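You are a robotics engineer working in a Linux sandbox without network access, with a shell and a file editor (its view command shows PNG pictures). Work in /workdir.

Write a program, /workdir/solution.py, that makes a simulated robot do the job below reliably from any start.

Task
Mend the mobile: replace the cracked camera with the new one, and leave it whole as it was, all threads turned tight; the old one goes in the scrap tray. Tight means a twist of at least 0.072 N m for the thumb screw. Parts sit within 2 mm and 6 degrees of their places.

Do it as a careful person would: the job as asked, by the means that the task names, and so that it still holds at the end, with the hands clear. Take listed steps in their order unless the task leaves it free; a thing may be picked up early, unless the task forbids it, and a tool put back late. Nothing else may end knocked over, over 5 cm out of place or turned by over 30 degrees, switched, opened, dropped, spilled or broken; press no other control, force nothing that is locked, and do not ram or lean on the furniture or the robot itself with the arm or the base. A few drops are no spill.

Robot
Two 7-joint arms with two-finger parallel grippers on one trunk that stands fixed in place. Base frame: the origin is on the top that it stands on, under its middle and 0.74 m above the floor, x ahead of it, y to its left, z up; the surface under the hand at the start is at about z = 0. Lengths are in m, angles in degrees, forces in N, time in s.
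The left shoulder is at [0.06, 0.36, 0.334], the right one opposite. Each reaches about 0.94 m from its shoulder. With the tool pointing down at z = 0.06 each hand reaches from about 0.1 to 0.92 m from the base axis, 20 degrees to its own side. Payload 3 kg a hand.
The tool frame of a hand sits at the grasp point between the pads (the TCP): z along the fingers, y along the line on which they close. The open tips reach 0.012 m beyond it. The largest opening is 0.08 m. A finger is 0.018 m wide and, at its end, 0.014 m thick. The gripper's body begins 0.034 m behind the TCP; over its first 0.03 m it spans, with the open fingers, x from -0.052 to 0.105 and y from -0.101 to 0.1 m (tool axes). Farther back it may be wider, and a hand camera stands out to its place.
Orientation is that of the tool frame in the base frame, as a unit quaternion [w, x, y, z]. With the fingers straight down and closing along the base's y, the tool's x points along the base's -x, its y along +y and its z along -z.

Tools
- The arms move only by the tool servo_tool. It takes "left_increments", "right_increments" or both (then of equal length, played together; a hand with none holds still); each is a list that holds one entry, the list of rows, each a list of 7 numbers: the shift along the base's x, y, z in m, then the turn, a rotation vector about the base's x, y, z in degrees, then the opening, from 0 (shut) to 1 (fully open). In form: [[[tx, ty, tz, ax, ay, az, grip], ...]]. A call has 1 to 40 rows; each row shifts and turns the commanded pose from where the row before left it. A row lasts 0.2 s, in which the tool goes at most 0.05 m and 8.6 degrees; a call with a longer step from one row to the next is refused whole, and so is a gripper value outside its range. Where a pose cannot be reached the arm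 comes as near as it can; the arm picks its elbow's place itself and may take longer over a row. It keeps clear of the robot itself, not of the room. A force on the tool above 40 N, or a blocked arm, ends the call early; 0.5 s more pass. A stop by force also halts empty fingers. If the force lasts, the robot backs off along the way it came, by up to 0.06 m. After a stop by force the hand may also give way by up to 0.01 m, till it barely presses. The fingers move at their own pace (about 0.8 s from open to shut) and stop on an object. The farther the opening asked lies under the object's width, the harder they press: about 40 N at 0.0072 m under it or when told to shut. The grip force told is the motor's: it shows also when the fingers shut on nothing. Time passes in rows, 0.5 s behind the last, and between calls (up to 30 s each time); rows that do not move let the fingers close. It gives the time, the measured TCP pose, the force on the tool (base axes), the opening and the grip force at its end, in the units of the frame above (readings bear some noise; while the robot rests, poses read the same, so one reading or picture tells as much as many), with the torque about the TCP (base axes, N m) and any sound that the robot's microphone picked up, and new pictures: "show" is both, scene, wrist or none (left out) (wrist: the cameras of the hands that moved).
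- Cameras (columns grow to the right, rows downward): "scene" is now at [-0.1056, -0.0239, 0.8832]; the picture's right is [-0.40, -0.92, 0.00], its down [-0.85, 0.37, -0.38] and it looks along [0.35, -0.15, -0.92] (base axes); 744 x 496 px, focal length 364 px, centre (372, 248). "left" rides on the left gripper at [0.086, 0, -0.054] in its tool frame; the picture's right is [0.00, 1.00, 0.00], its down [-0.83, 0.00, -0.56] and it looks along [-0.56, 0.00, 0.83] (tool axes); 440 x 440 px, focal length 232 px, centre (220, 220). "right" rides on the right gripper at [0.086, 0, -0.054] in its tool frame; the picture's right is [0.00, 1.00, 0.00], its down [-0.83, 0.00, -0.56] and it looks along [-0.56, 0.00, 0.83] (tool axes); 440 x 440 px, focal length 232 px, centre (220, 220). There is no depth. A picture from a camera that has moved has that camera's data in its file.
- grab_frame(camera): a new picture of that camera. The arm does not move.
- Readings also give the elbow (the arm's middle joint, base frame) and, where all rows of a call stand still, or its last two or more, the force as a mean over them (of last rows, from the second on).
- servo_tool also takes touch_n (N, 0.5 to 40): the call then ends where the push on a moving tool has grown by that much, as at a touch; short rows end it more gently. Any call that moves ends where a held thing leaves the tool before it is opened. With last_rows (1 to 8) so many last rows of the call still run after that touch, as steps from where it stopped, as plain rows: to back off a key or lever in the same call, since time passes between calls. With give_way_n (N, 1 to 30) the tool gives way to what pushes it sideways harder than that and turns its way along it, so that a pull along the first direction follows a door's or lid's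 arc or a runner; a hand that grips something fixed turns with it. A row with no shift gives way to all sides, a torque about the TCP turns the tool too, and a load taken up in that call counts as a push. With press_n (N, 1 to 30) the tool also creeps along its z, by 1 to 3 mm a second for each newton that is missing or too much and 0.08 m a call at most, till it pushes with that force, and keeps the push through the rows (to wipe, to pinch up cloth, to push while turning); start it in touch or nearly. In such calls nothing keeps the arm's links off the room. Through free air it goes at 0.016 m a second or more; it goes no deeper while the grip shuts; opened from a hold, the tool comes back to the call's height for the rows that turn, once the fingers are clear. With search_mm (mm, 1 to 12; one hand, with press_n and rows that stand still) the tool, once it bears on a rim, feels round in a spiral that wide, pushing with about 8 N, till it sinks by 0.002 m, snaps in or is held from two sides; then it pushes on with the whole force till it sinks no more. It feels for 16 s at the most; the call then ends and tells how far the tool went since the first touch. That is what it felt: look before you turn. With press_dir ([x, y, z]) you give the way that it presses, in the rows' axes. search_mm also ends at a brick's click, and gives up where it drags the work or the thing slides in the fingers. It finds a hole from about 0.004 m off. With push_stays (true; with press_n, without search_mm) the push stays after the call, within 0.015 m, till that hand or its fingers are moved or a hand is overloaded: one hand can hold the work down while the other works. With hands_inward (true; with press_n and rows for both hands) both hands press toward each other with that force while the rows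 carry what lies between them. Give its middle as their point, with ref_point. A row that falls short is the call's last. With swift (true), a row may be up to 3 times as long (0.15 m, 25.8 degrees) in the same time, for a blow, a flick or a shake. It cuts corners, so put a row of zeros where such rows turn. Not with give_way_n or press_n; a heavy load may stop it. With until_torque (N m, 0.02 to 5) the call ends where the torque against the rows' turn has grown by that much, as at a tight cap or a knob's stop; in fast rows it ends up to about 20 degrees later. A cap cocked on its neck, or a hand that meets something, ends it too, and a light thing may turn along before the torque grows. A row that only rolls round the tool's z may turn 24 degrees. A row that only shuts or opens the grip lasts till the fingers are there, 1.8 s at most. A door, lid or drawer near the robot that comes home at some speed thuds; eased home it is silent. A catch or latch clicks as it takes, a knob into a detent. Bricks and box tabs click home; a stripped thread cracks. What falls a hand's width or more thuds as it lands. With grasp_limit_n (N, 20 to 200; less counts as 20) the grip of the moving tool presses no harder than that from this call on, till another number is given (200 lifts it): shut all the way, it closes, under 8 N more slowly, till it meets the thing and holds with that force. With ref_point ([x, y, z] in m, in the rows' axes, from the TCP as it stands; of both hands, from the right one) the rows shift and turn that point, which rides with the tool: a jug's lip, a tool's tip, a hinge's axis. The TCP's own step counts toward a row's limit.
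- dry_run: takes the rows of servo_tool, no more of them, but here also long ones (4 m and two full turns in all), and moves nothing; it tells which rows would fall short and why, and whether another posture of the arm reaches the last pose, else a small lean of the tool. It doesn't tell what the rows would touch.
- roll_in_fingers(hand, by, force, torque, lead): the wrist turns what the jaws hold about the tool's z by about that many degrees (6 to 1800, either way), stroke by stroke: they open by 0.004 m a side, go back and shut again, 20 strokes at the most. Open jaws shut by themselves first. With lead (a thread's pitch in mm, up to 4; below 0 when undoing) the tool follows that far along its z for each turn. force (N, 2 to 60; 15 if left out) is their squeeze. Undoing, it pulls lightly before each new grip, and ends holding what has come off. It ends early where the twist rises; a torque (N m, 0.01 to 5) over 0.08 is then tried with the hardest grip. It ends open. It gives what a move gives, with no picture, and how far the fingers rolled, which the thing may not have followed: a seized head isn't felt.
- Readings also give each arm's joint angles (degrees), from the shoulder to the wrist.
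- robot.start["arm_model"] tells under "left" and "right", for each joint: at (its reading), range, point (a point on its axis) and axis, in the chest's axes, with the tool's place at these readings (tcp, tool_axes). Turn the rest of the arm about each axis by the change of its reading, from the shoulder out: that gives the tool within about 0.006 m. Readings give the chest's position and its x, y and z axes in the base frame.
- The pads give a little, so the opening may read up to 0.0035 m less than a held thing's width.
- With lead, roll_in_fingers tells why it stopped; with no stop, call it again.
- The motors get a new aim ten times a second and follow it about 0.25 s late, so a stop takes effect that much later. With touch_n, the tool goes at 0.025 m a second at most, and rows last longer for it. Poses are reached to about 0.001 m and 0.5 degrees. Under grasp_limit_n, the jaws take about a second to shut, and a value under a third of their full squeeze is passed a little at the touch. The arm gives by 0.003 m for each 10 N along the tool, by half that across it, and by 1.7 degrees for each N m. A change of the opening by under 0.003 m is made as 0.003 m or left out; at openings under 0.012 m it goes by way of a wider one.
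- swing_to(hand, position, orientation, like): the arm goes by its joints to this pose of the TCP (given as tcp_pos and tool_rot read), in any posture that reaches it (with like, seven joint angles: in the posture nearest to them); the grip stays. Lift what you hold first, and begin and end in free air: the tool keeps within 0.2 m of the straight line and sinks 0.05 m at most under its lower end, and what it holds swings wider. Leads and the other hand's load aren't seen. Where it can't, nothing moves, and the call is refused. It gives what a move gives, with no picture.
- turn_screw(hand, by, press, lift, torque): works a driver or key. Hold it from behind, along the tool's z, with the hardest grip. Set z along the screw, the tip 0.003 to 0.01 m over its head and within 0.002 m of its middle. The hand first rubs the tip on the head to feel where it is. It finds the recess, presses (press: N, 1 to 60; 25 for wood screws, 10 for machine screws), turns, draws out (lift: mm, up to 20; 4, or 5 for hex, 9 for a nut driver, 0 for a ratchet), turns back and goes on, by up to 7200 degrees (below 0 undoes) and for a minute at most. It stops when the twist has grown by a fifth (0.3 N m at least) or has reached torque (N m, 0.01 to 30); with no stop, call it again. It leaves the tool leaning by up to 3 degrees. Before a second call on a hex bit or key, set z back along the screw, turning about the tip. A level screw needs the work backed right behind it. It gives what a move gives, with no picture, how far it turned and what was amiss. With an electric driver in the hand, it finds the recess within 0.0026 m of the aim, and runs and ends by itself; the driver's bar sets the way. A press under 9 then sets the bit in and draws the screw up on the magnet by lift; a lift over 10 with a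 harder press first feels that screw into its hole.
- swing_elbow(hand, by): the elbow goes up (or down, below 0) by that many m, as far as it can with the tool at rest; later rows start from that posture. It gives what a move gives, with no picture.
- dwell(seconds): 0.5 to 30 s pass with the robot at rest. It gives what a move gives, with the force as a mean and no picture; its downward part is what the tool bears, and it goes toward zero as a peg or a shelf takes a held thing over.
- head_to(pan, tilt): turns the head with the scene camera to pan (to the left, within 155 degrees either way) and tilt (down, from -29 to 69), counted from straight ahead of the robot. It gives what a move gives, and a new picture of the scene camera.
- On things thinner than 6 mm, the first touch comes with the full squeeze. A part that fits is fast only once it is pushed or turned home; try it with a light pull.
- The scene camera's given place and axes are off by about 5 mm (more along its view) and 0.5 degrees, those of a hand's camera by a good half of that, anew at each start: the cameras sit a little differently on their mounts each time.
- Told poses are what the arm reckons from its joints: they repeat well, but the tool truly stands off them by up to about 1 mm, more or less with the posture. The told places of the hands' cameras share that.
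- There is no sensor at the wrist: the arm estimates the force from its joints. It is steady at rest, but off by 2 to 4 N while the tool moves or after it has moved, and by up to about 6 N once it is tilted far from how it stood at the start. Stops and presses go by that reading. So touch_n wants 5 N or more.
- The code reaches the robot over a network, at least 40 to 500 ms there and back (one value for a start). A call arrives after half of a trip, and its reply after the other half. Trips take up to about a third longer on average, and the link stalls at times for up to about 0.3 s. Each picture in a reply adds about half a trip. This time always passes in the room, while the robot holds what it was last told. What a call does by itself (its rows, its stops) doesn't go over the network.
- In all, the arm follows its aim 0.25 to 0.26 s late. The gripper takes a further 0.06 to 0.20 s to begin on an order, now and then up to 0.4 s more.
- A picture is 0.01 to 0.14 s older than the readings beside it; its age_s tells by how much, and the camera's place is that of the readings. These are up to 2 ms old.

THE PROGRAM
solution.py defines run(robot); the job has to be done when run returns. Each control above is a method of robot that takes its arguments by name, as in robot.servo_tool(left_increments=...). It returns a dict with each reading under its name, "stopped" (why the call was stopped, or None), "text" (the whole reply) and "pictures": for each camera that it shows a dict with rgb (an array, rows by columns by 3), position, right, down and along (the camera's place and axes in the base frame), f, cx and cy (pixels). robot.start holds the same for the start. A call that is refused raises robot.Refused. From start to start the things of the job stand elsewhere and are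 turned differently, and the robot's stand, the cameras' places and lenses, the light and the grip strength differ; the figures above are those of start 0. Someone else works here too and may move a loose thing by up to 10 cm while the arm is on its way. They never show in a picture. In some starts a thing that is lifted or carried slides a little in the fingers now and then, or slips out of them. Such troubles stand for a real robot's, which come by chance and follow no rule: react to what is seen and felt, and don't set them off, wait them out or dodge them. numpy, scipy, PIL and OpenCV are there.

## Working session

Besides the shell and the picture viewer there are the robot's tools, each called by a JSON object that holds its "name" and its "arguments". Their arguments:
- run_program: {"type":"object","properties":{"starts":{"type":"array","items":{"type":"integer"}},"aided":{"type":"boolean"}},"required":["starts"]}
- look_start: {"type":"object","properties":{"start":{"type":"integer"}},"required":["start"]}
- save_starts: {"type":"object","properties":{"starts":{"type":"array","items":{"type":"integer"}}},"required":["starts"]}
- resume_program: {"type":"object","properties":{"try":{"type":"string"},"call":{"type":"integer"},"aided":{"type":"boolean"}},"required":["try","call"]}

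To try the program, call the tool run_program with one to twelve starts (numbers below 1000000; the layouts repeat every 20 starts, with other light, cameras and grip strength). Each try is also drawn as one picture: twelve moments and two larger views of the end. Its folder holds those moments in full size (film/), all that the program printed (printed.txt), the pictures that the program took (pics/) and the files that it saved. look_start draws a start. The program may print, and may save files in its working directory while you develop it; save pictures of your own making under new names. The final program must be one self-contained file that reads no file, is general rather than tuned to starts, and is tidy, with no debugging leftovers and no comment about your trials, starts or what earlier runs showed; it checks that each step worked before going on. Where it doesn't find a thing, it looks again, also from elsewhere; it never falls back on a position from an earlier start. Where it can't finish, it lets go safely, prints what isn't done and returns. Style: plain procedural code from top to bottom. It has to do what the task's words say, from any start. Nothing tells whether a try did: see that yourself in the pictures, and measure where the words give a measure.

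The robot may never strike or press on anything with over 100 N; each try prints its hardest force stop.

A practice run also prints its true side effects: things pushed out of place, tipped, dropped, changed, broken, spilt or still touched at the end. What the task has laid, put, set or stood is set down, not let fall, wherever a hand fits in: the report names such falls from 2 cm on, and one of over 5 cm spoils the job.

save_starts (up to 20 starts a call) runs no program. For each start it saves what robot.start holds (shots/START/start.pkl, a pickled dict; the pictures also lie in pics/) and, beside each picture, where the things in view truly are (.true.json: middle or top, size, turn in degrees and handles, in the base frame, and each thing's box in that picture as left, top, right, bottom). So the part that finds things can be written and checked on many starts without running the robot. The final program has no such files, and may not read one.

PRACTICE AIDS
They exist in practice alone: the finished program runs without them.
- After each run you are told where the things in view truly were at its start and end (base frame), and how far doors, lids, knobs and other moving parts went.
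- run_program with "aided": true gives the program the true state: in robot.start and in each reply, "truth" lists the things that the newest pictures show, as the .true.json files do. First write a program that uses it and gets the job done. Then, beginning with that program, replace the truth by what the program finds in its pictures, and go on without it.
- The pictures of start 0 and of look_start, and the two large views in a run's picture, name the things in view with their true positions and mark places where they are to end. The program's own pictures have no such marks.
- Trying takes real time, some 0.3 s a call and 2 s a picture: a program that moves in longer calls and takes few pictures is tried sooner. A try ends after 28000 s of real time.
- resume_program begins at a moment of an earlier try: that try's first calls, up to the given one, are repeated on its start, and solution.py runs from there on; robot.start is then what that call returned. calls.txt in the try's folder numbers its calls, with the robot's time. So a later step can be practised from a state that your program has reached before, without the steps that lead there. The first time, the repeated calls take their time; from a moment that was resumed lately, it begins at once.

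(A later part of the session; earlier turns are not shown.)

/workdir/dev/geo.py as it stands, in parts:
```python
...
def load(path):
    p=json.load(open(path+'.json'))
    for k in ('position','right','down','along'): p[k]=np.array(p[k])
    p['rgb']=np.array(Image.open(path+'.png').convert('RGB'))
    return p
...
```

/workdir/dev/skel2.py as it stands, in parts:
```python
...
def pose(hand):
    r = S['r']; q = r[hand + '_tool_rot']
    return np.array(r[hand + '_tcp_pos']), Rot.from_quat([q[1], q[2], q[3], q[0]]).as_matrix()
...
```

View /workdir/dev/m.png

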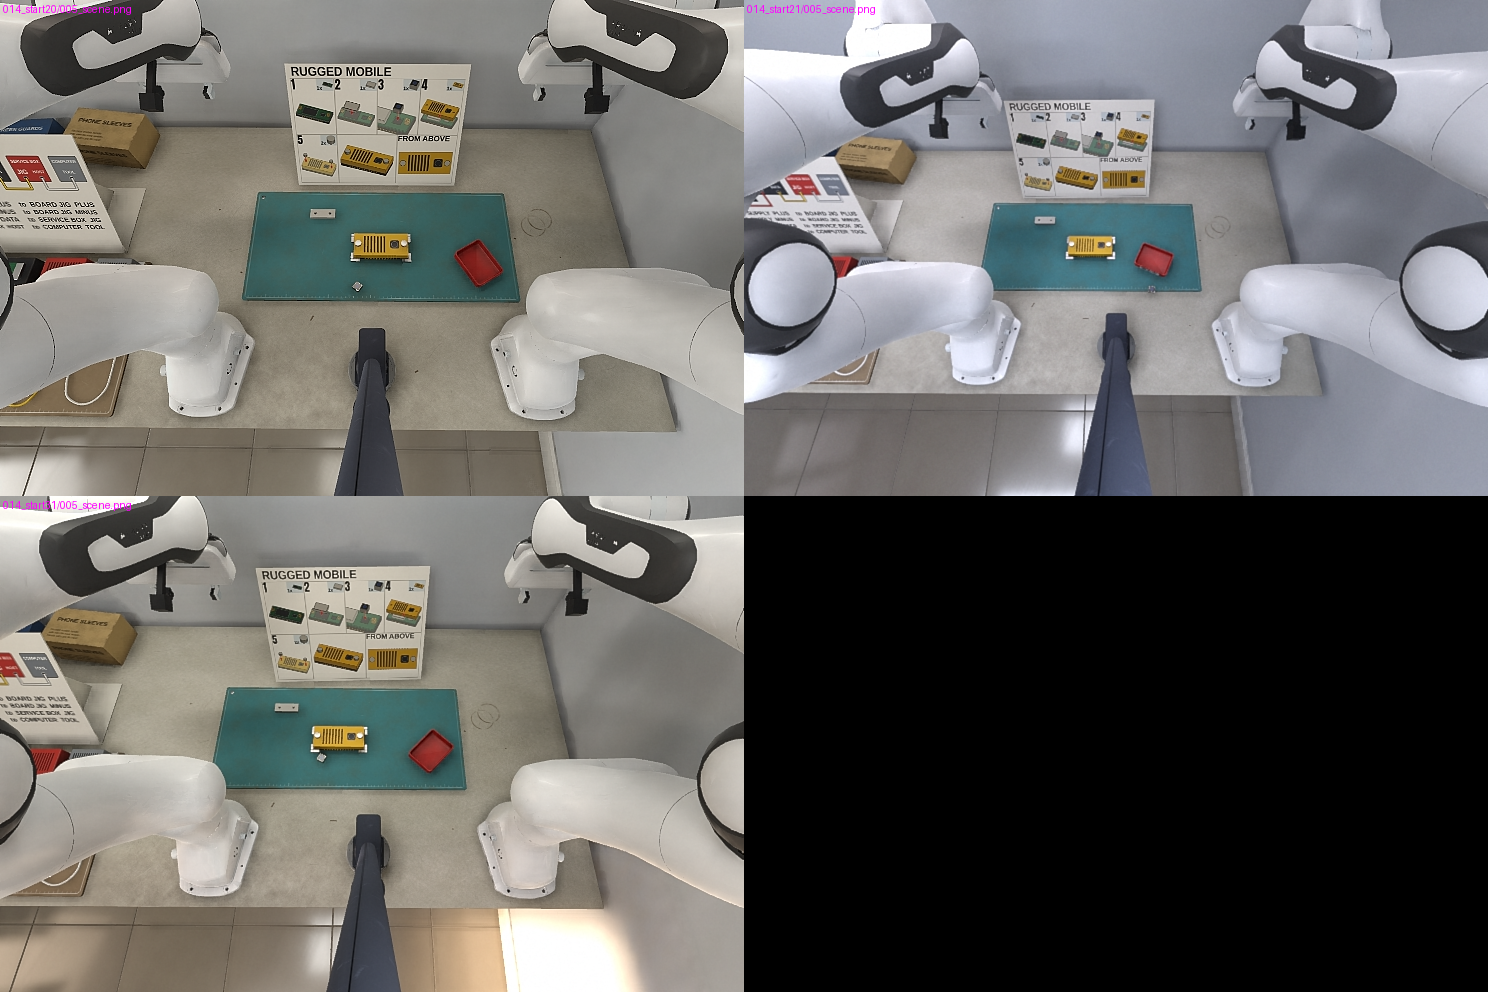

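```bash
cd /workdir && python3 - <<'E'
import pickle,numpy as np
from scipy.spatial.transform import Rotation as Rot
np.set_printoptions(precision=2,suppress=True,linewidth=200)
for run in ('014_start20','014_start23','014_start28'):
    L=pickle.load(open(f'runs/{run}/log.pkl','rb'))
    for e in L:
        if e['hand']=='scene': continue
        q=e['rot'];R=Rot.from_quat([*q[1:],q[0]]).as_matrix();p=e['pic']
        C=np.array([p['right'],p['down'],p['along']]).T
        N=np.array([[0,1,0],[-0.8274,0,-0.5616],[-0.5616,0,0.8274]]).T
        print(run[-2:],e['hand'][0],e['tag'].ljust(10),R.T@(np.array(p['position'])-e['pos'])*1000,Rot.from_matrix(R.T@C@N.T).as_rotvec(degrees=True),p['f'],p['age_s'] if 'age_s' in p else '')
E
```

```text
20 l high       [ 85.8   -0.27 -54.5 ] [-0.01 -0.15 -0.08] 231.6 0.029
20 l calib      [ 85.6   -0.57 -54.8 ] [-0.02 -0.15 -0.08] 231.6 0.025
20 l calib      [ 86.03   0.43 -54.73] [-0.06 -0.01 -0.08] 231.6 0.027
20 l calib      [ 86.7    0.46 -55.  ] [ 0.03  0.06 -0.  ] 231.6 0.052
20 l calib      [ 86.6   -0.59 -54.6 ] [ 0.1  -0.11 -0.04] 231.6 0.052
20 l tray       [ 86.49   0.47 -54.77] [-0.01  0.07 -0.1 ] 231.6 0.028
20 r high       [ 87.   -0.4 -55.1] [-0.07 -0.12 -0.07] 231.6 0.022
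20 r calib      [ 86.8  -0.3 -55.3] [-0.06 -0.13 -0.1 ] 231.6 0.024
20 r calib      [ 86.5    0.56 -55.3 ] [ 0.13 -0.12 -0.06] 231.6 0.026
20 r calib      [ 85.28   0.18 -55.24] [ 0.08  0.05 -0.11] 231.6 0.042
20 r calib      [ 85.77  -0.34 -54.9 ] [-0.03  0.   -0.01] 231.6 0.041
20 r rest       [ 86.88  -0.45 -55.05] [-0.12 -0.07 -0.05] 231.6 0.033
20 r cube high  [ 85.65   0.38 -55.32] [ 0.13  0.02 -0.03] 231.6 0.045
20 r cube       [ 85.85   0.47 -55.02] [ 0.14  0.03 -0.06] 231.6 0.048
23 l high       [ 86.61   0.83 -54.73] [ 0.05 -0.12 -0.06] 231.6 0.047
23 l calib      [ 86.91   0.63 -55.23] [ 0.05 -0.13 -0.07] 231.6 0.041
23 l calib      [ 86.94  -0.56 -55.04] [-0.06 -0.14 -0.06] 231.6 0.04
23 l calib      [ 85.82  -0.54 -54.86] [-0.1  -0.02 -0.01] 231.6 0.047
23 l calib      [ 85.1  -0.  -54.7] [-0.02  0.11 -0.16] 231.6 0.031
23 l tray       [ 85.81  -1.01 -55.1 ] [-0.07 -0.1  -0.08] 231.6 0.026
23 r high       [ 85.    -0.23 -55.8 ] [ 0.06 -0.08 -0.03] 231.6 0.049
23 r calib      [ 85.1    0.07 -55.6 ] [ 0.09 -0.08 -0.01] 231.6 0.024
23 r calib      [ 86.2  -1.  -55.7] [ 0.08  0.04 -0.02] 231.6 0.037
23 r calib      [ 87.41  -0.13 -55.53] [-0.11 -0.05 -0.1 ] 231.6 0.05
23 r calib      [ 86.42   1.25 -55.9 ] [-0.02 -0.04 -0.06] 231.6 0.047
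23 r rest       [ 85.21  -0.24 -55.53] [ 0.05 -0.14 -0.07] 231.6 0.042
23 l cube high  [ 86.62  -0.79 -55.02] [-0.02 -0.16 -0.06] 231.6 0.052
23 l cube       [ 86.99  -0.94 -54.92] [-0.   -0.14 -0.09] 231.6 0.035
28 l high       [ 86.6   -1.19 -54.6 ] [ 0.01 -0.03  0.01] 231.6 0.021
28 l calib      [ 86.8   -0.78 -55.  ] [ 0.11 -0.06  0.01] 231.6 0.032
28 l calib      [ 85.18  -0.38 -54.98] [ 0.01 -0.02 -0.02] 231.6 0.03
28 l calib      [ 86.01   1.16 -54.93] [-0.07 -0.04  0.02] 231.6 0.018
28 l calib      [ 86.71   0.88 -55.  ] [0.   0.   0.09] 231.6 0.015
28 l tray       [ 85.48   0.62 -54.93] [-0.03 -0.06  0.  ] 231.6 0.042
28 r high       [ 87.01   1.   -55.53] [ 0.01 -0.09  0.06] 231.6 0.026
28 r calib      [ 86.8   1.1 -55.5] [0.02 0.01 0.05] 231.6 0.02
28 r calib      [ 85.08   0.38 -55.58] [-0.04 -0.02 -0.08] 231.6 0.027
28 r calib      [ 85.61  -1.01 -55.33] [-0.05 -0.07  0.07] 231.6 0.048
28 r calib      [ 87.16  -0.59 -55.52] [ 0.04 -0.01  0.08] 231.6 0.034
28 r rest       [ 86.71   1.17 -55.72] [ 0.09 -0.04  0.06] 231.6 0.025
28 l cube high  [ 85.76  -0.65 -55.03] [ 0.07 -0.1   0.05] 231.6 0.039
28 l cube       [ 85.84  -0.59 -54.83] [ 0.04 -0.1   0.03] 231.6 0.032
```

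```bash
cd /workdir && cat > dev/eng.py <<'E'
import numpy as np, cv2, pickle
from scipy.optimize import least_squares
from scipy.spatial.transform import Rotation as Rot
from scipy.ndimage import map_coordinates
TCP_IN_CAMERA = np.array([0.0, 0.0862*0.8274-0.055*0.5616, 0.0862*0.5616+0.055*0.8274])
def mkview(e, mount=None):
    p = e['pic']; rgb = np.asarray(p['rgb']).astype(np.float32)
    v = dict(rgb=rgb, axes=np.array([p['right'], p['down'], p['along']]).T, f=p['f'], c=np.array([p['cx'], p['cy']]) - 0.5)
    if e['hand'] == 'scene':
        v['eye'] = np.array(p['position'])
    else:
        v['tcp'] = np.array(e['pos']); v['eye'] = v['tcp'] - v['axes'] @ TCP_IN_CAMERA; v['width'] = e['width']
    v['mount'] = np.zeros(6) if mount is None else mount
    return v
def camera(v, mount=None):
    m = v['mount'] if mount is None else mount
    return v['eye'] + v['axes'] @ m[:3], v['axes'] @ Rot.from_rotvec(m[3:]).as_matrix()
def project(v, P, mount=None):
    eye, axes = camera(v, mount)
    d = (P - eye) @ axes
    return v['c'] + v['f'] * d[..., :2] / np.maximum(d[..., 2:], 1e-3)
def placed(pose, P):
    return P @ Rot.from_euler('xyz', pose[3:], degrees=True).as_matrix().T + pose[:3]
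def ortho(v, pose, hx, hy, res, z=0):
    xs = np.arange(-hx, hx + res / 2, res); ys = np.arange(-hy, hy + res / 2, res)
    G = np.stack([*np.meshgrid(xs, ys), np.full((len(ys), len(xs)), z)], -1)
    uv = project(v, placed(pose, G)).astype(np.float32)
    return cv2.remap(v['rgb'], uv[..., 0], uv[..., 1], cv2.INTER_CUBIC)
def gridded(im, hx, hy, res, step=0.01, gain=1.0):
    im = np.clip(im * gain, 0, 255).astype(np.uint8).copy()
    for x in np.arange(-np.floor(hx / step), np.floor(hx / step) + 1) * step:
        u = int(round((x + hx) / res)); cv2.line(im, (u, 0), (u, 12), (255, 0, 255), 1); cv2.putText(im, '%d' % round(x * 1000), (u + 2, 22), 0, 0.35, (255, 0, 255))
    for y in np.arange(-np.floor(hy / step), np.floor(hy / step) + 1) * step:
        u = int(round((y + hy) / res)); cv2.line(im, (0, u), (12, u), (255, 0, 255), 1); cv2.putText(im, '%d' % round(y * 1000), (14, u + 4), 0, 0.35, (255, 0, 255))
    return im
def save(ims, cols=1, out='dev/m.png'):
    h = max(i.shape[0] for i in ims); w = max(i.shape[1] for i in ims); rows = (len(ims) + cols - 1) // cols
    M = np.zeros((rows * h, cols * w, 3), np.uint8)
    for k, i in enumerate(ims): M[k // cols * h:k // cols * h + i.shape[0], k % cols * w:k % cols * w + i.shape[1]] = np.clip(i, 0, 255)
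    cv2.imwrite(out, M[..., ::-1])
def load(run): return pickle.load(open(f'runs/{run}/log.pkl', 'rb'))
E
python3 - <<'E'
import sys; sys.path.insert(0,'dev')
from eng import *
L=load('013_start0')
ims=[]
for i in (7,29):
    v=mkview(L[i]); ims.append(gridded(ortho(v,np.array([0.295,-0.02,0.032,0,0,-90]),0.075,0.036,0.000125),0.075,0.036,0.000125,gain=1.3))
save(ims)
E
```

```text
(no output)
```

View /workdir/dev/m.png

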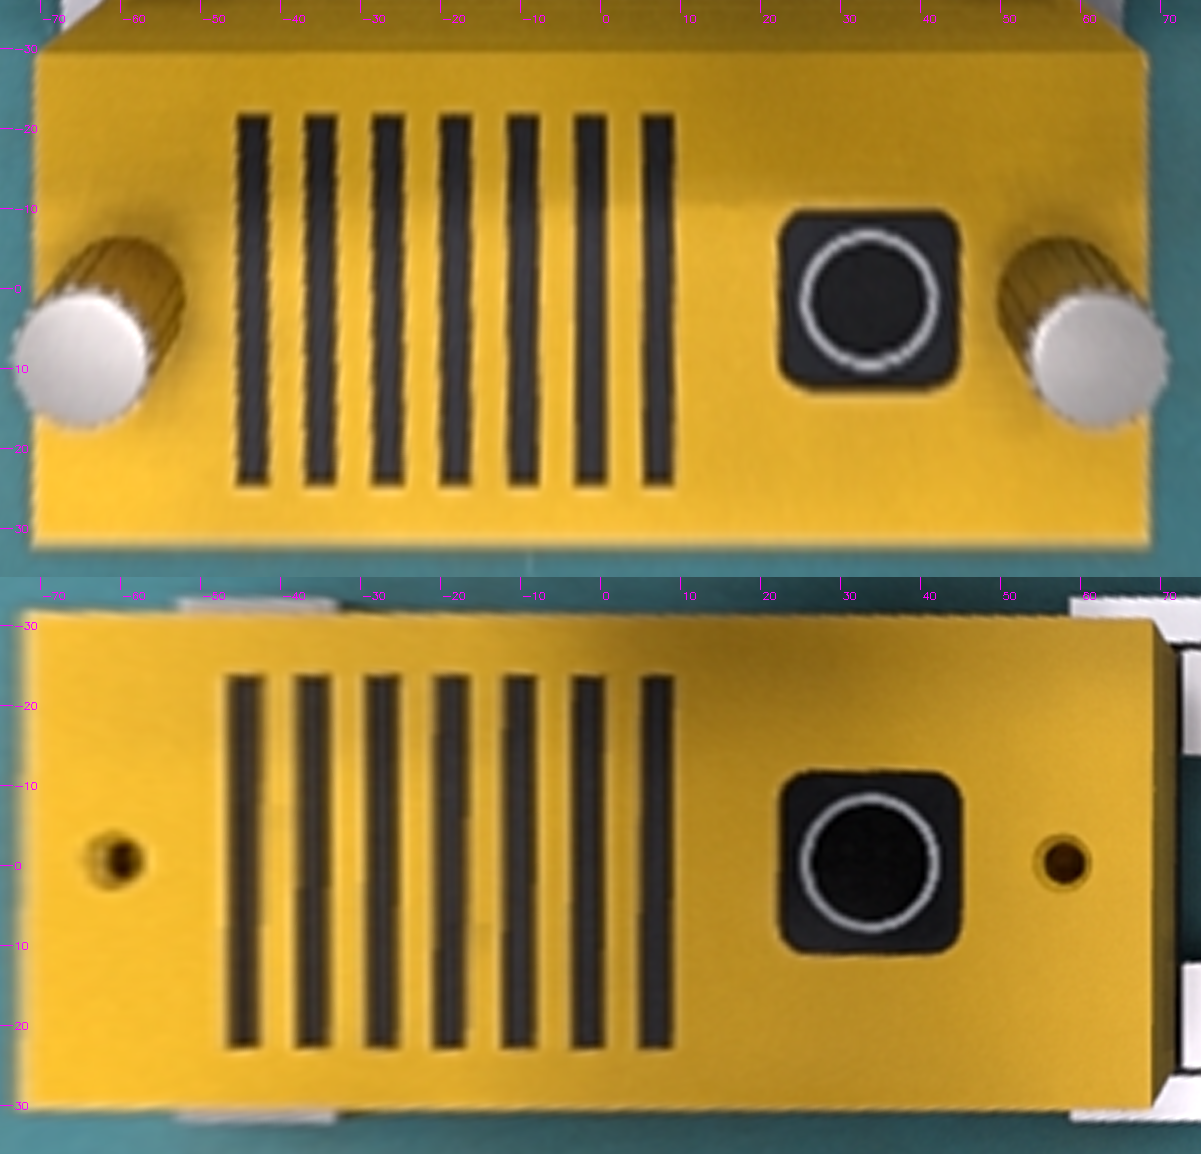

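```bash
cd /workdir && cat >> dev/eng.py <<'E'

def box(x, y, hx, hy, z=0.0, step=0.003, sign=1, margin=0.001):
    """Edge points of a rectangle: x, y, z and the way toward the brighter side."""
    rows = []
    for s in (-1, 1):
        rows += [[x + s * hx, y + t, z, -s * sign, 0] for t in np.linspace(margin - hy, hy - margin, max(1, round(2 * hy / step)))] if hy > step / 2 else []
        rows += [[x + t, y + s * hy, z, 0, -s * sign] for t in (np.linspace(margin - hx, hx - margin, round(2 * hx / step)) if hx > step else [0])]
    return np.array(rows)
def disc(x, y, r, z=0.0, n=16, sign=1):
    a = np.arange(n) * 2 * np.pi / n
    return np.c_[x + r * np.cos(a), y + r * np.sin(a), np.full(n, z), -sign * np.cos(a), -sign * np.sin(a)]
def cover_model(L=0.066, W=0.029, s0=-0.040, ds=0.008, sw=0.0019, sl=0.0218, wx=0.033, wh=0.0108):
    return np.vstack([box(0, 0, L, W, step=0.004, margin=0.003), box(wx, 0, wh, wh, sign=-1, margin=0.004)] + [box(s0 + ds * k, 0, sw, sl, step=0.006, sign=-1, margin=0.002) for k in range(7)])
def red(v): return v['rgb'][..., 0]
def edges(v, img, model, pose, reach, mount=None):
    """Where the model's edges show in the picture: points, normals, and which ones were seen."""
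    P = placed(pose, model[:, :3])
    uv = project(v, P, mount)
    along = project(v, placed(pose, model[:, :3] + 1e-4 * np.c_[-model[:, 4], model[:, 3], np.zeros(len(model))]), mount) - uv
    across = project(v, placed(pose, model[:, :3] + 1e-4 * np.c_[model[:, 3:5], np.zeros(len(model))]), mount) - uv
    along /= np.linalg.norm(along, axis=1, keepdims=True) + 1e-12
    n = along[:, ::-1] * [1, -1]
    n *= np.sign((n * across).sum(1, keepdims=True))
    s = np.arange(-reach - 1, reach + 1.01, 0.5)
    at = uv[:, None, None] + s[:, None, None] * n[:, None, None] + np.array([-0.8, 0, 0.8])[:, None] * along[:, None, None]
    prof = map_coordinates(img, [at[..., 1], at[..., 0]], order=1, mode='nearest').mean(2)
    rise = prof[:, 3:] - prof[:, :-3]
    rise = (rise[:, 1:] + rise[:, :-1]) / 2
    s = s[2:-2]
    k = 1 + np.argmax(rise[:, 1:-1] * np.exp(-0.5 * (s[1:-1] / reach) ** 2), axis=1)
    i = np.arange(len(k))
    a, b, c = rise[i, k - 1], rise[i, k], rise[i, k + 1]
    shift = s[k] + 0.25 * (a - c) / np.minimum(a - 2 * b + c, -1e-6)
    inside = (uv > 2).all(1) & (uv < np.array(img.shape[::-1]) - 3).all(1)
    ok = inside & (b >= a) & (b >= c) & (b > 3 + 0.06 * prof[i, k + 2])
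    return uv + shift[:, None] * n, n, ok
def misfit(v, model, pose, found, mount=None):
    uv, n, ok = found
    return ((project(v, placed(pose, model[ok, :3]), mount) - uv[ok]) * n[ok]).sum(1)
def fit(v, img, model, pose, free=(0, 1, 5), reaches=(4, 2.5, 1.5)):
    pose = np.array(pose, float); free = list(free); unit = np.array([1e-3] * 3 + [1.0] * 3)[free]
    def moved(d):
        q = pose.copy(); q[free] += d * unit; return q
    for reach in reaches:
        found = edges(v, img, model, pose, reach)
        pose = moved(least_squares(lambda d: np.r_[misfit(v, model, moved(d), found), 0.02 * d], np.zeros(len(free)), loss='cauchy', f_scale=reach / 4).x)
    e = misfit(v, model, pose, found)
    return pose, (abs(e) < 0.8).sum() / len(model), np.sqrt(np.mean(np.minimum(e ** 2, 1))) if len(e) else 9
def scan(v, img, model, centre, z, half, yaws, res=0.001, top=1):
    """Best places of the model within half of centre."""
    r = int(np.hypot(model[:, 0], model[:, 1]).max() / res) + 2
    nx, ny = (np.array(half) / res).astype(int) * np.ones(2, int)
    gx, gy = np.meshgrid(centre[0] + res * np.arange(-nx - r, nx + r + 1), centre[1] + res * np.arange(-ny - r, ny + r + 1))
    uv = project(v, np.stack([gx, gy, np.full_like(gx, z)], -1)).astype(np.float32)
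    flat = cv2.remap(np.log(img + 12), uv[..., 0], uv[..., 1], cv2.INTER_LINEAR, borderMode=cv2.BORDER_REPLICATE)
    flat = cv2.GaussianBlur(flat, (0, 0), 0.8)
    dx, dy = cv2.Sobel(flat, cv2.CV_32F, 1, 0) / 8, cv2.Sobel(flat, cv2.CV_32F, 0, 1) / 8
    seen = (uv > 0).all(-1) & (uv < np.array(img.shape[::-1]) - 1).all(-1)
    w = seen / (np.hypot(dx, dy) + 0.04)
    dx, dy = (dx * w).astype(np.float32), (dy * w).astype(np.float32)
    best = np.full((2 * ny + 1, 2 * nx + 1), -1, np.float32); turn = np.zeros_like(best)
    for yaw in yaws:
        c, s = np.cos(np.radians(yaw)), np.sin(np.radians(yaw)); R = np.array([[c, s], [-s, c]])
        score = np.zeros_like(best)
        for (i, j), (a, b) in zip(np.round(model[:, :2] @ R / res).astype(int) + r, (model[:, 3:5] @ R / len(model)).astype(np.float32)):
            score += a * dx[j:j + 2 * ny + 1, i:i + 2 * nx + 1] + b * dy[j:j + 2 * ny + 1, i:i + 2 * nx + 1]
        turn[score > best] = yaw; best = np.maximum(best, score)
    out = []
    for _ in range(top):
        j, i = np.unravel_index(best.argmax(), best.shape)
        out.append((np.array([gx[j + r, i + r], gy[j + r, i + r], z, 0, 0, turn[j, i]]), float(best[j, i])))
        cv2.circle(best, (int(i), int(j)), max(3, r // 2), -1, -1)
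    return out
def overlay(v, model, pose, scale=2, col=(255, 0, 255), im=None, gain=1.2):
    if im is None: im = cv2.resize(np.clip(v['rgb'] * gain, 0, 255).astype(np.uint8), None, fx=scale, fy=scale, interpolation=cv2.INTER_CUBIC)
    for u in project(v, placed(pose, model[:, :3])):
        cv2.circle(im, (int(((u[0] + 0.5) * scale - 0.5) * 16), int(((u[1] + 0.5) * scale - 0.5) * 16)), 20, col, -1, cv2.LINE_AA, 4)
    return im
def calibrate(views, model, pose, verbose=False):
    founds = []
    for v in views:
        cands = []
        for dz in (-0.006, 0, 0.006):
            (p, s), = scan(v, red(v), model, pose[:2], pose[2] + dz, 0.02, pose[5] + np.arange(-3, 3.1, 1.5))
            cands.append((s, p))
        s, p = max(cands, key=lambda t: t[0])
        p, q, e = fit(v, red(v), model, p, range(6), (4, 3, 2, 1.5))
        if verbose: print('  view', np.round(p[:3] * 1000, 2), np.round(p[3:], 2), 'scan %.2f q %.2f rms %.2f' % (s, q, e))
        founds.append(edges(v, red(v), model, p, 1.5))
    def parts(d):
        return pose + np.r_[d[:2] * 1e-3, 0, 0, 0, d[2]], np.r_[d[3:6] * 1e-3, np.radians(d[6:9])]
    def res(d):
        p, m = parts(d)
        return np.concatenate([misfit(v, model, p, f, m) for v, f in zip(views, founds)] + [d[6:9] * 2])
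    r = least_squares(res, np.zeros(9), loss='soft_l1', f_scale=0.5)
    return (*parts(r.x), np.sqrt(np.mean(r.fun ** 2)))
E
cat > dev/t1.py <<'E'
import sys,time; sys.path.insert(0,'dev')
from eng import *
np.set_printoptions(precision=2,suppress=True,linewidth=200)
M=cover_model(); print(len(M))
for run in ('013_start0','014_start20','014_start23','014_start28','014_start31'):
    L=load(run)
    t=[t for t in L[0]['truth'] if t['name']=='yellow back cover'][0]
    for h in ('left','right'):
        vs=[mkview(e) for e in L if e['tag']=='calib' and e['hand']==h]
        t0=time.time()
        p,m,e=calibrate(vs,M,np.array([*t['centre'][:2],0.032,0,0,-90]),False)
        print(run,h,'pose',(p[:2]-t['centre'][:2])*1000,p[5].round(2),'mount',m[:3]*1000,np.degrees(m[3:]),'rms %.2f'%e,'%.1fs'%(time.time()-t0))
        for v in vs:
            v['mount']=m
            q,s,e=fit(v,red(v),M,p,range(6)); print('     ',(q[:3]-p[:3])*1000,q[3:]-p[3:],'%.2f %.2f'%(s,e))
E
python3 dev/t1.py
```

```text
234
013_start0 left pose [0.52 0.65] -89.8 mount [-0.91 -2.61  2.32] [-0.07  0.51  0.19] rms 0.18 0.3s
      [-0.05  0.02 -0.01] [0.1  0.08 0.03] 0.88 0.13
      [0.03 0.1  0.28] [-0.28  0.25 -0.06] 0.89 0.13
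      [-0.02  0.04 -0.18] [-0.28  0.11 -0.01] 0.91 0.11
      [-0.06  0.03 -0.07] [-0.25  0.02  0.03] 0.96 0.10
013_start0 right pose [-0.18  0.7 ] -89.95 mount [-0.86 -0.04  6.74] [ 0.34  0.17 -0.03] rms 0.16 0.3s
      [-0.08 -0.01 -0.03] [0.19 0.05 0.  ] 0.94 0.13
      [ 0.06 -0.07  0.23] [ 0.01 -0.18 -0.02] 0.92 0.11
      [-0.09 -0.02 -0.13] [-0.19 -0.05  0.04] 0.93 0.11
      [0.02 0.04 0.07] [ 0.04  0.23 -0.06] 0.94 0.11
014_start20 left pose [0.22 0.17] -90.35 mount [ 1.69 -0.13  0.8 ] [0.02 0.23 0.27] rms 0.31 0.2s
      [-0.12  0.08 -0.06] [ 0.33 -0.02 -0.07] 0.85 0.21
      [ 0.04 -0.04  0.24] [-0.03  0.37 -0.06] 0.74 0.20
      [ 0.1   0.02 -0.1 ] [-0.12  0.23  0.02] 0.76 0.14
      [ 0.11 -0.17  0.59] [-0.23 -0.34  0.01] 0.71 0.22
014_start20 right pose [0.12 0.21] -89.99 mount [ 3.42  2.84 -2.64] [0.36 0.1  0.07] rms 0.35 0.3s
      [-0.13 -0.11  0.18] [0.08 0.25 0.13] 0.79 0.33
      [-0.07 -0.    0.17] [-0.01 -0.28  0.02] 0.62 0.27
      [ 0.01  0.05 -0.09] [-0.22 -0.09  0.06] 0.60 0.26
      [0.24 0.29 1.12] [-0.01  0.66 -0.13] 0.62 0.38
014_start23 left pose [0.03 0.26] -89.94 mount [-0.56 -3.35  2.83] [-0.27 -0.07 -0.07] rms 0.20 0.3s
      [ 0.29 -0.   -0.36] [ 0.37 -0.09 -0.02] 0.90 0.11
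      [ 0.07  0.02 -0.07] [-0.01 -0.04  0.  ] 0.90 0.11
      [-0.26  0.04 -0.09] [-0.21 -0.03 -0.02] 0.91 0.13
      [ 0.09 -0.25  0.38] [-0.28 -0.21  0.1 ] 0.96 0.13
014_start23 right pose [-0.01  0.06] -90.22 mount [-0.65 -1.76 -3.48] [0.06 0.16 0.21] rms 0.24 0.2s
      [-0.   -0.07  0.01] [ 0.39 -0.01  0.08] 0.74 0.16
      [-0.09 -0.04  0.16] [ 0.01 -0.34  0.03] 0.84 0.13
      [ 0.04  0.06 -0.08] [-0.11 -0.23  0.06] 0.85 0.14
      [0.17 0.27 0.66] [-0.17  0.27 -0.  ] 0.71 0.22
014_start28 left pose [-0.02  0.34] -90.16 mount [-0.61 -2.12  3.33] [-0.   -0.04 -0.02] rms 0.25 0.4s
      [-0.08 -0.02  0.08] [ 0.22 -0.09 -0.04] 0.81 0.21
      [0.08 0.14 0.26] [-0.15  0.18 -0.03] 0.70 0.17
      [-0.15  0.03 -0.18] [-0.19  0.02 -0.01] 0.74 0.17
      [ 0.06 -0.1   0.3 ] [-0.42 -0.44  0.1 ] 0.73 0.27
014_start28 right pose [-0.02  0.2 ] -90.07 mount [ 0.75  0.57 -0.29] [-0.    0.17  0.13] rms 0.31 0.3s
      [-0.09 -0.04  0.3 ] [-0.05  0.15  0.09] 0.76 0.25
      [-0.09 -0.03  0.07] [-0.05 -0.49  0.02] 0.75 0.22
      [ 0.09  0.04 -0.01] [-0.17 -0.21  0.06] 0.80 0.19
      [0.04 0.31 0.9 ] [-0.25  0.57 -0.04] 0.67 0.30
014_start31 left pose [ 0.11 -0.24] -90.24 mount [-1.74 -1.84  1.67] [-0.11  0.07  0.06] rms 0.28 0.2s
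      [-0.01  0.01  0.02] [ 0.23 -0.1   0.02] 0.82 0.24
      [0.01 0.2  0.3 ] [-0.07  0.19 -0.01] 0.68 0.22
      [-0.12  0.   -0.13] [-0.02 -0.08  0.03] 0.73 0.24
      [ 0.13 -0.11  0.38] [-0.47 -0.54  0.14] 0.65 0.32
014_start31 right pose [-0.17 -0.1 ] -90.28 mount [ 0.52 -0.18  0.95] [ 0.01 -0.03 -0.  ] rms 0.25 0.2s
      [-0.02 -0.03 -0.  ] [ 0.13 -0.04  0.07] 0.79 0.19
      [-0.11 -0.12  0.23] [ 0.11 -0.31 -0.  ] 0.80 0.16
      [-0.02  0.07 -0.09] [-0.19 -0.05 -0.04] 0.81 0.17
      [0.26 0.19 0.63] [-0.44  0.32 -0.1 ] 0.71 0.24
```

```bash
cd /workdir && cat > dev/t2.py <<'E'
import sys,time; sys.path.insert(0,'dev')
from eng import *
np.set_printoptions(precision=2,suppress=True,linewidth=200)
M=cover_model()
ims=[]
for run,h in (('014_start20','right'),('014_start31','left')):
    L=load(run)
    t=[t for t in L[0]['truth'] if t['name']=='yellow back cover'][0]
    vs=[mkview(e) for e in L if e['tag']=='calib' and e['hand']==h]
    p,m,e=calibrate(vs,M,np.array([*t['centre'][:2],0.032,0,0,-90]),False)
    for v in vs[1::2]:
        v['mount']=m
        uv,n,ok=edges(v,red(v),M,p,1.5)
        im=overlay(v,M[ok],p,3,(0,255,0)); im=overlay(v,M[~ok],p,3,(255,0,255),im)
        c=(project(v,p[:3])*3).astype(int)
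        ims.append(im[max(0,c[1]-380):c[1]+280,c[0]-400:c[0]+400])
save(ims,2)
E
python3 dev/t2.py
```

```text
(no output)
```

View /workdir/dev/m.png

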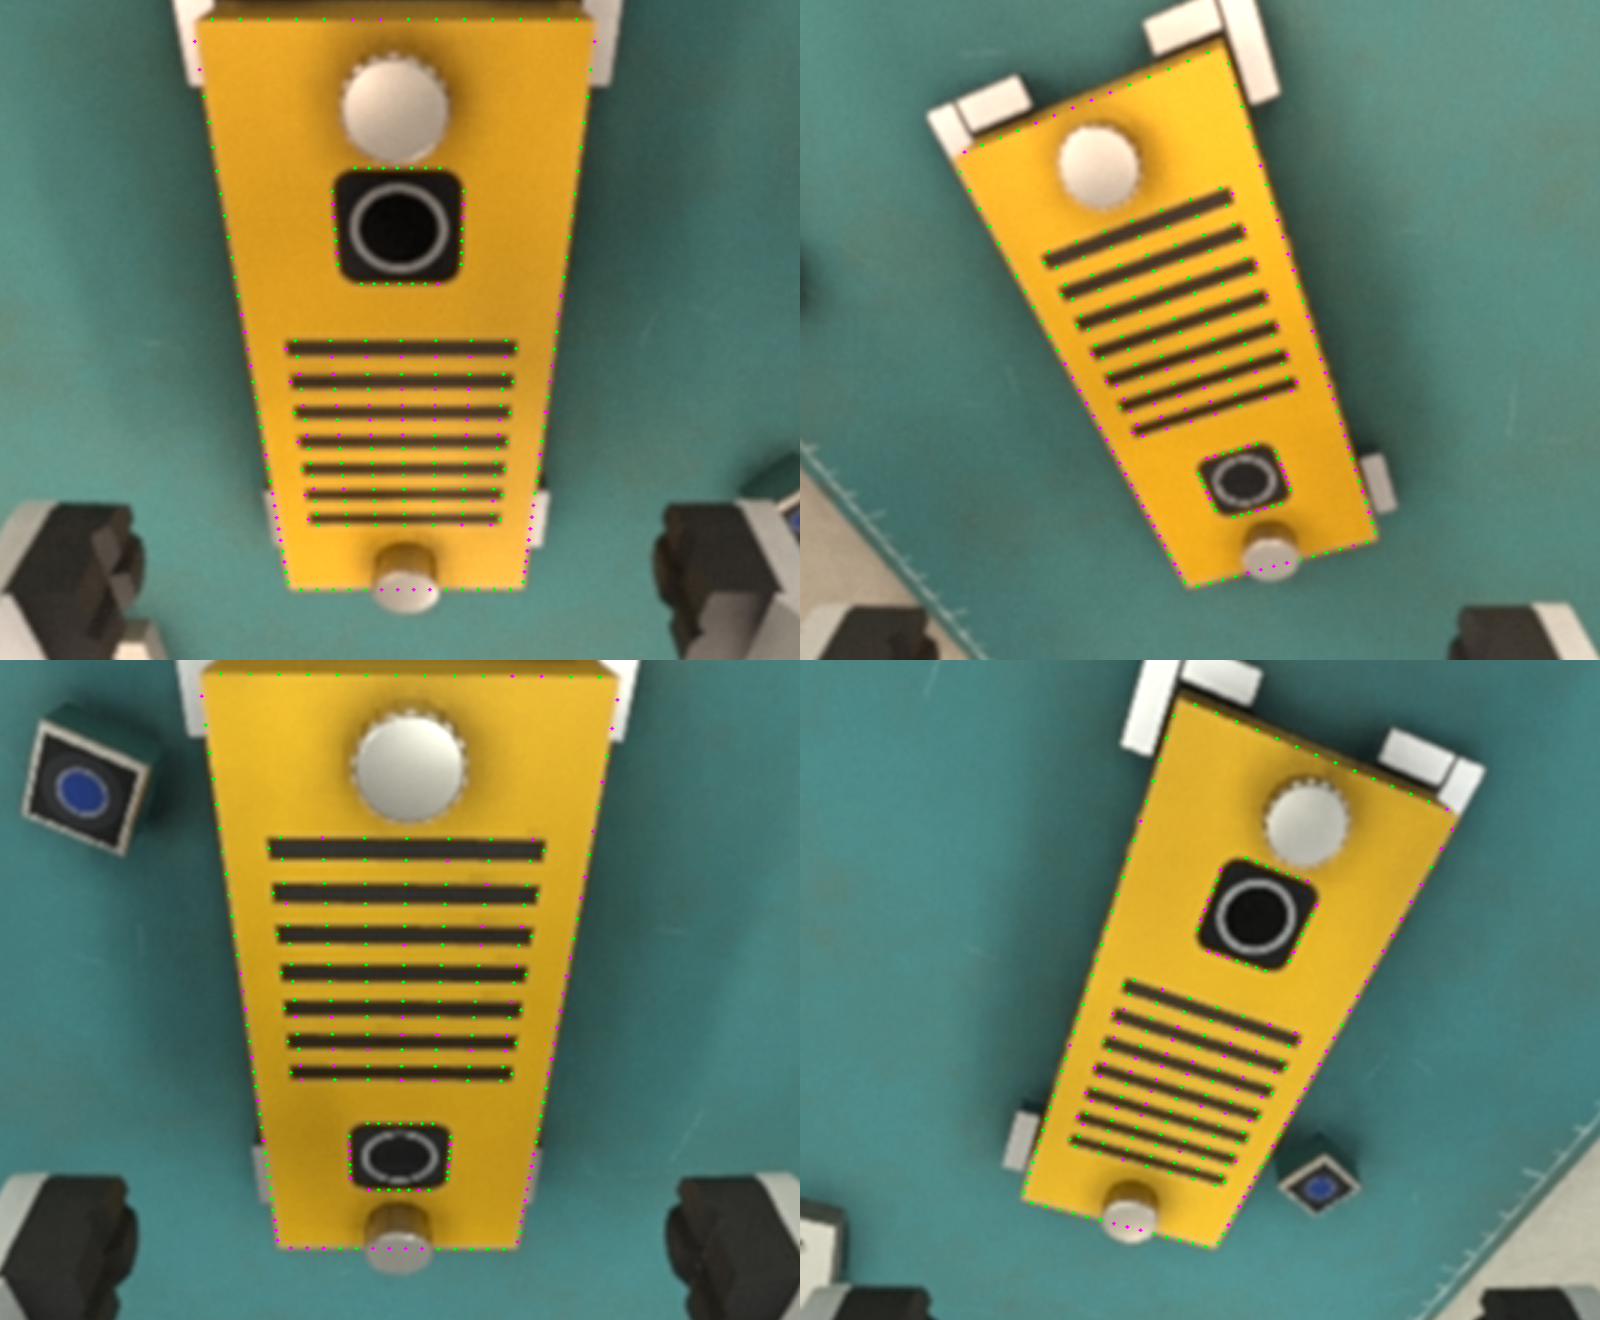

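```bash
cd /workdir && python3 - <<'E'
s=open('dev/eng.py').read()
old=s[s.index("    k = 1 + np.argmax(rise[:, 1:-1]"):s.index("    return uv + shift[:, None] * n, n, ok")]
new='''    a, b, c = rise[:, :-2], rise[:, 1:-1], rise[:, 2:]
    peak = (b >= a) & (b > c) & (b > FLOOR + REL * prof[:, 3:-3])
    k = np.argmax(peak * np.sqrt(abs(b)) * np.exp(-0.5 * (s[1:-1] / reach) ** 2), axis=1)
    i = np.arange(len(k))
    shift = s[k + 1] + 0.25 * (a - c)[i, k] / np.minimum((a - 2 * b + c)[i, k], -1e-9)
    ok = peak[i, k] & (uv > 2).all(1) & (uv < np.array(img.shape[::-1]) - 3).all(1)
'''
s=s.replace(old,new)
s=s.replace("def red(v): return v['rgb'][..., 0]","GAMMA = 2.2; FLOOR = 0.002; REL = 0.1\ndef red(v): return (v['rgb'][..., 0] / 255) ** GAMMA")
s=s.replace("np.log(img + 12)","np.log(img + 0.005) / 2")
open('dev/eng.py','w').write(s)
E
cat > dev/t3.py <<'E'
import sys,time; sys.path.insert(0,'dev')
import eng
from eng import *
np.set_printoptions(precision=2,suppress=True,linewidth=200)
D0=np.array([0.066,0.029,-0.040,0.008,0.0019,0.0218,0.033,0.0108])
M=cover_model(*D0)
J=np.stack([(cover_model(*(D0+1e-6*e))-M)/1e-6 for e in np.eye(8)])
for g in (1.0,1.6,2.2):
  eng.GAMMA=g; print('gamma',g)
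  for run in ('013_start0','014_start20','014_start23','014_start28','014_start31'):
    L=load(run)
    t=[t for t in L[0]['truth'] if t['name']=='yellow back cover'][0]
    for h in ('left','right'):
        vs=[mkview(e) for e in L if e['tag']=='calib' and e['hand']==h]
        p,m,e=calibrate(vs,M,np.array([*t['centre'][:2],0.032,0,0,-90]),False)
        F=[];Q=[]
        for v in vs:
            v['mount']=m; q,s,e=fit(v,red(v),M,p,range(6)); F.append(edges(v,red(v),M,q,1.5)); Q.append(q)
        u=np.array([1e-3]*3+[1]*3)
        def res(d):
            Md=M+np.tensordot(np.r_[0,d[:7]]*1e-3,J,1)
            return np.concatenate([misfit(v,Md,q+d[7+6*k:13+6*k]*u,f) for k,(v,q,f) in enumerate(zip(vs,Q,F))])
        r=least_squares(res,np.zeros(7+24),loss='soft_l1',f_scale=0.3)
        print(run[-2:],h[0],D0[1:]*1000+r.x[:7],'rms %.2f'%np.sqrt(np.mean(r.fun**2)),'in %.2f'%(len(r.fun)/4/len(M)),'dz',np.array([Q[k][2]*1000+r.x[9+6*k]-32 for k in range(4)]))
E
python3 dev/t3.py
```

```text
Traceback (most recent call last):
  File "/workdir/dev/t3.py", line 7, in <module>
    J=np.stack([(cover_model(*(D0+1e-6*e))-M)/1e-6 for e in np.eye(8)])
                 ~~~~~~~~~~~~~~~~~~~~~~~~~^~
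ValueError: operands could not be broadcast together with shapes (236,5) (234,5) 
```

```bash
cd /workdir && sed -i 's/D0=np.array(\[0.066,0.029,/D0=np.array([0.06601,0.02902,/' dev/t3.py && python3 dev/t3.py
```

```text
gamma 1.0
t0 l [ 29.1  -39.94   7.99   1.86  21.8   32.94  10.71] rms 0.11 in 0.98 dz [ 0.07  0.11 -0.14 -0.12]
t0 r [ 29.07 -39.88   7.99   1.87  21.81  32.98  10.73] rms 0.10 in 0.97 dz [ 0.05  0.21 -0.05 -0.04]
20 l [ 29.17 -39.89   7.98   1.77  21.79  32.9   10.63] rms 0.12 in 0.95 dz [ 0.   -0.01 -0.06  0.34]
20 r [ 29.24 -39.87   7.98   1.68  21.64  32.89  10.56] rms 0.13 in 0.94 dz [ 0.14 -0.15  0.04  0.46]
23 l [ 29.12 -39.93   8.     1.92  21.88  33.    10.78] rms 0.12 in 0.95 dz [-0.32 -0.31 -0.09  0.26]
23 r [ 29.19 -39.91   7.98   1.81  21.79  32.93  10.69] rms 0.13 in 0.93 dz [ 0.03 -0.14 -0.01  0.16]
28 l [ 29.19 -39.89   7.98   1.77  21.72  32.93  10.61] rms 0.13 in 0.96 dz [ 0.1  -0.02 -0.15 -0.03]
28 r [ 29.2  -39.89   7.97   1.75  21.73  32.91  10.6 ] rms 0.14 in 0.97 dz [ 0.33 -0.19  0.1   0.56]
31 l [ 29.25 -39.87   7.98   1.75  21.74  32.93  10.58] rms 0.13 in 0.96 dz [ 0.05 -0.06 -0.11  0.06]
31 r [ 29.17 -39.96   7.98   1.79  21.72  32.86  10.66] rms 0.14 in 0.97 dz [ 0.03 -0.02 -0.03  0.3 ]
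gamma 1.6
t0 l [ 29.05 -39.97   7.99   1.95  21.89  32.97  10.82] rms 0.12 in 0.98 dz [ 0.04  0.13 -0.18 -0.07]
t0 r [ 29.03 -39.93   8.     1.96  21.9   32.99  10.84] rms 0.11 in 0.97 dz [ 0.02  0.21 -0.09 -0.03]
20 l [ 29.07 -39.93   7.99   1.89  21.9   32.94  10.78] rms 0.11 in 0.97 dz [-0.07  0.05 -0.07  0.34]
20 r [ 29.13 -39.94   7.99   1.84  21.8   32.92  10.75] rms 0.12 in 0.96 dz [ 0.08 -0.08  0.04  0.38]
23 l [ 29.06 -39.96   8.     1.99  21.95  33.01  10.87] rms 0.13 in 0.97 dz [-0.35 -0.27 -0.1   0.23]
23 r [ 29.1  -39.96   7.99   1.92  21.89  32.97  10.82] rms 0.12 in 0.97 dz [-0.04 -0.08 -0.05  0.13]
28 l [ 29.09 -39.94   7.99   1.9   21.86  32.98  10.76] rms 0.11 in 0.97 dz [ 0.05  0.04 -0.16 -0.05]
28 r [ 29.1  -39.95   7.98   1.88  21.86  32.94  10.75] rms 0.12 in 0.97 dz [ 0.28 -0.1   0.09  0.54]
31 l [ 29.14 -39.92   7.99   1.89  21.88  32.97  10.75] rms 0.14 in 0.97 dz [-0.02  0.02 -0.12  0.02]
31 r [ 29.08 -40.     7.99   1.91  21.84  32.9   10.8 ] rms 0.13 in 0.97 dz [-0.03  0.04 -0.04  0.28]
gamma 2.2
t0 l [ 29.   -40.     8.     2.02  21.97  33.    10.9 ] rms 0.13 in 0.98 dz [ 0.02  0.16 -0.21 -0.03]
t0 r [ 28.99 -39.98   8.     2.02  21.98  33.    10.91] rms 0.13 in 0.97 dz [-0.    0.23 -0.11 -0.01]
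20 l [ 29.   -39.96   8.     1.99  22.    32.98  10.89] rms 0.12 in 0.97 dz [-0.11  0.13 -0.08  0.35]
20 r [ 29.03 -40.01   8.     1.97  21.93  32.95  10.89] rms 0.11 in 0.97 dz [ 0.01 -0.01  0.02  0.33]
23 l [ 29.02 -39.98   8.01   2.04  22.    33.02  10.93] rms 0.16 in 0.97 dz [-0.37 -0.23 -0.11  0.2 ]
23 r [ 29.03 -39.99   8.     2.01  21.98  33.    10.92] rms 0.13 in 0.97 dz [-0.09 -0.01 -0.07  0.14]
28 l [ 29.02 -39.98   8.     2.    21.96  33.01  10.88] rms 0.12 in 0.97 dz [-0.01  0.1  -0.17 -0.08]
28 r [ 29.01 -39.99   7.99   1.99  21.97  32.97  10.87] rms 0.12 in 0.97 dz [ 0.21 -0.02  0.06  0.5 ]
31 l [ 29.05 -39.97   8.     2.    21.99  33.01  10.89] rms 0.14 in 0.97 dz [-0.08  0.09 -0.14 -0.  ]
31 r [ 29.01 -40.03   8.     2.    21.94  32.93  10.91] rms 0.14 in 0.97 dz [-0.09  0.09 -0.05  0.24]
```

```bash
cd /workdir && sed -i 's/def cover_model(L=0.066, W=0.029, s0=-0.040, ds=0.008, sw=0.0019, sl=0.0218, wx=0.033, wh=0.0108)/def cover_model(L=0.066, W=0.029, s0=-0.040, ds=0.008, sw=0.002, sl=0.022, wx=0.033, wh=0.011)/' dev/eng.py && cat >> dev/eng.py <<'E'
COVER = cover_model()
def calibrated(run):
    L = load(run)
    t = [t for t in L[0]['truth'] if t['name'] == 'yellow back cover'][0]
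    mounts = {}
    for h in ('left', 'right'):
        vs = [mkview(e) for e in L if e['tag'] == 'calib' and e['hand'] == h]
        p, mounts[h], e = calibrate(vs, COVER, np.array([*t['centre'][:2], 0.032, 0, 0, -90]))
    V = [mkview(e, mounts.get(e['hand'])) for e in L]
    for v, e in zip(V, L): v.update(tag=e['tag'], hand=e['hand'], truth=e['truth'], rot=e.get('rot'))
    return V, p
def true(v, name): return [t for t in v['truth'] if t['name'] == name]
np.set_printoptions(precision=2, suppress=True, linewidth=200)
E
python3 - <<'E'
import sys; sys.path.insert(0,'dev')
from eng import *
V,p=calibrated('013_start0')
def o(i,c,hx,hy,res=0.000125,gain=1.3): return gridded(ortho(V[i],np.array(c),hx,hy,res),hx,hy,res,gain=gain)
ph=[0.295,-0.02]
save([o(35,[*ph,0.029,0,0,-90],0.075,0.036,gain=1),o(52,[*ph,0.029,0,0,-90],0.075,0.036),o(48,[*ph,0.018,0,0,-90],0.075,0.036,gain=2)])
save([o(16,[0.39,0.13,0.015,0,0,-90],0.04,0.02,0.0001),o(6,[0.39,0.13,0.015,0,0,-90],0.04,0.02,0.0001),o(59,[0.39,0.13,0.024,0,0,-90],0.04,0.02,0.0001),o(60,[0.39,0.13,0.024,0,0,-90],0.04,0.02,0.0001),
      o(43,[0.192,0.036,0.019,0,0,-38],0.02,0.02,0.0001),o(6,[0.192,0.036,0.019,0,0,-38],0.02,0.02,0.0001),o(6,[0.253,-0.256,0.028,0,0,31],0.06,0.05,0.00025),o(7,[0.295,0.0355,0.041,0,0,0],0.02,0.02,0.0001)],2,'dev/m2.png')
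E
```

```text
(no output)
```

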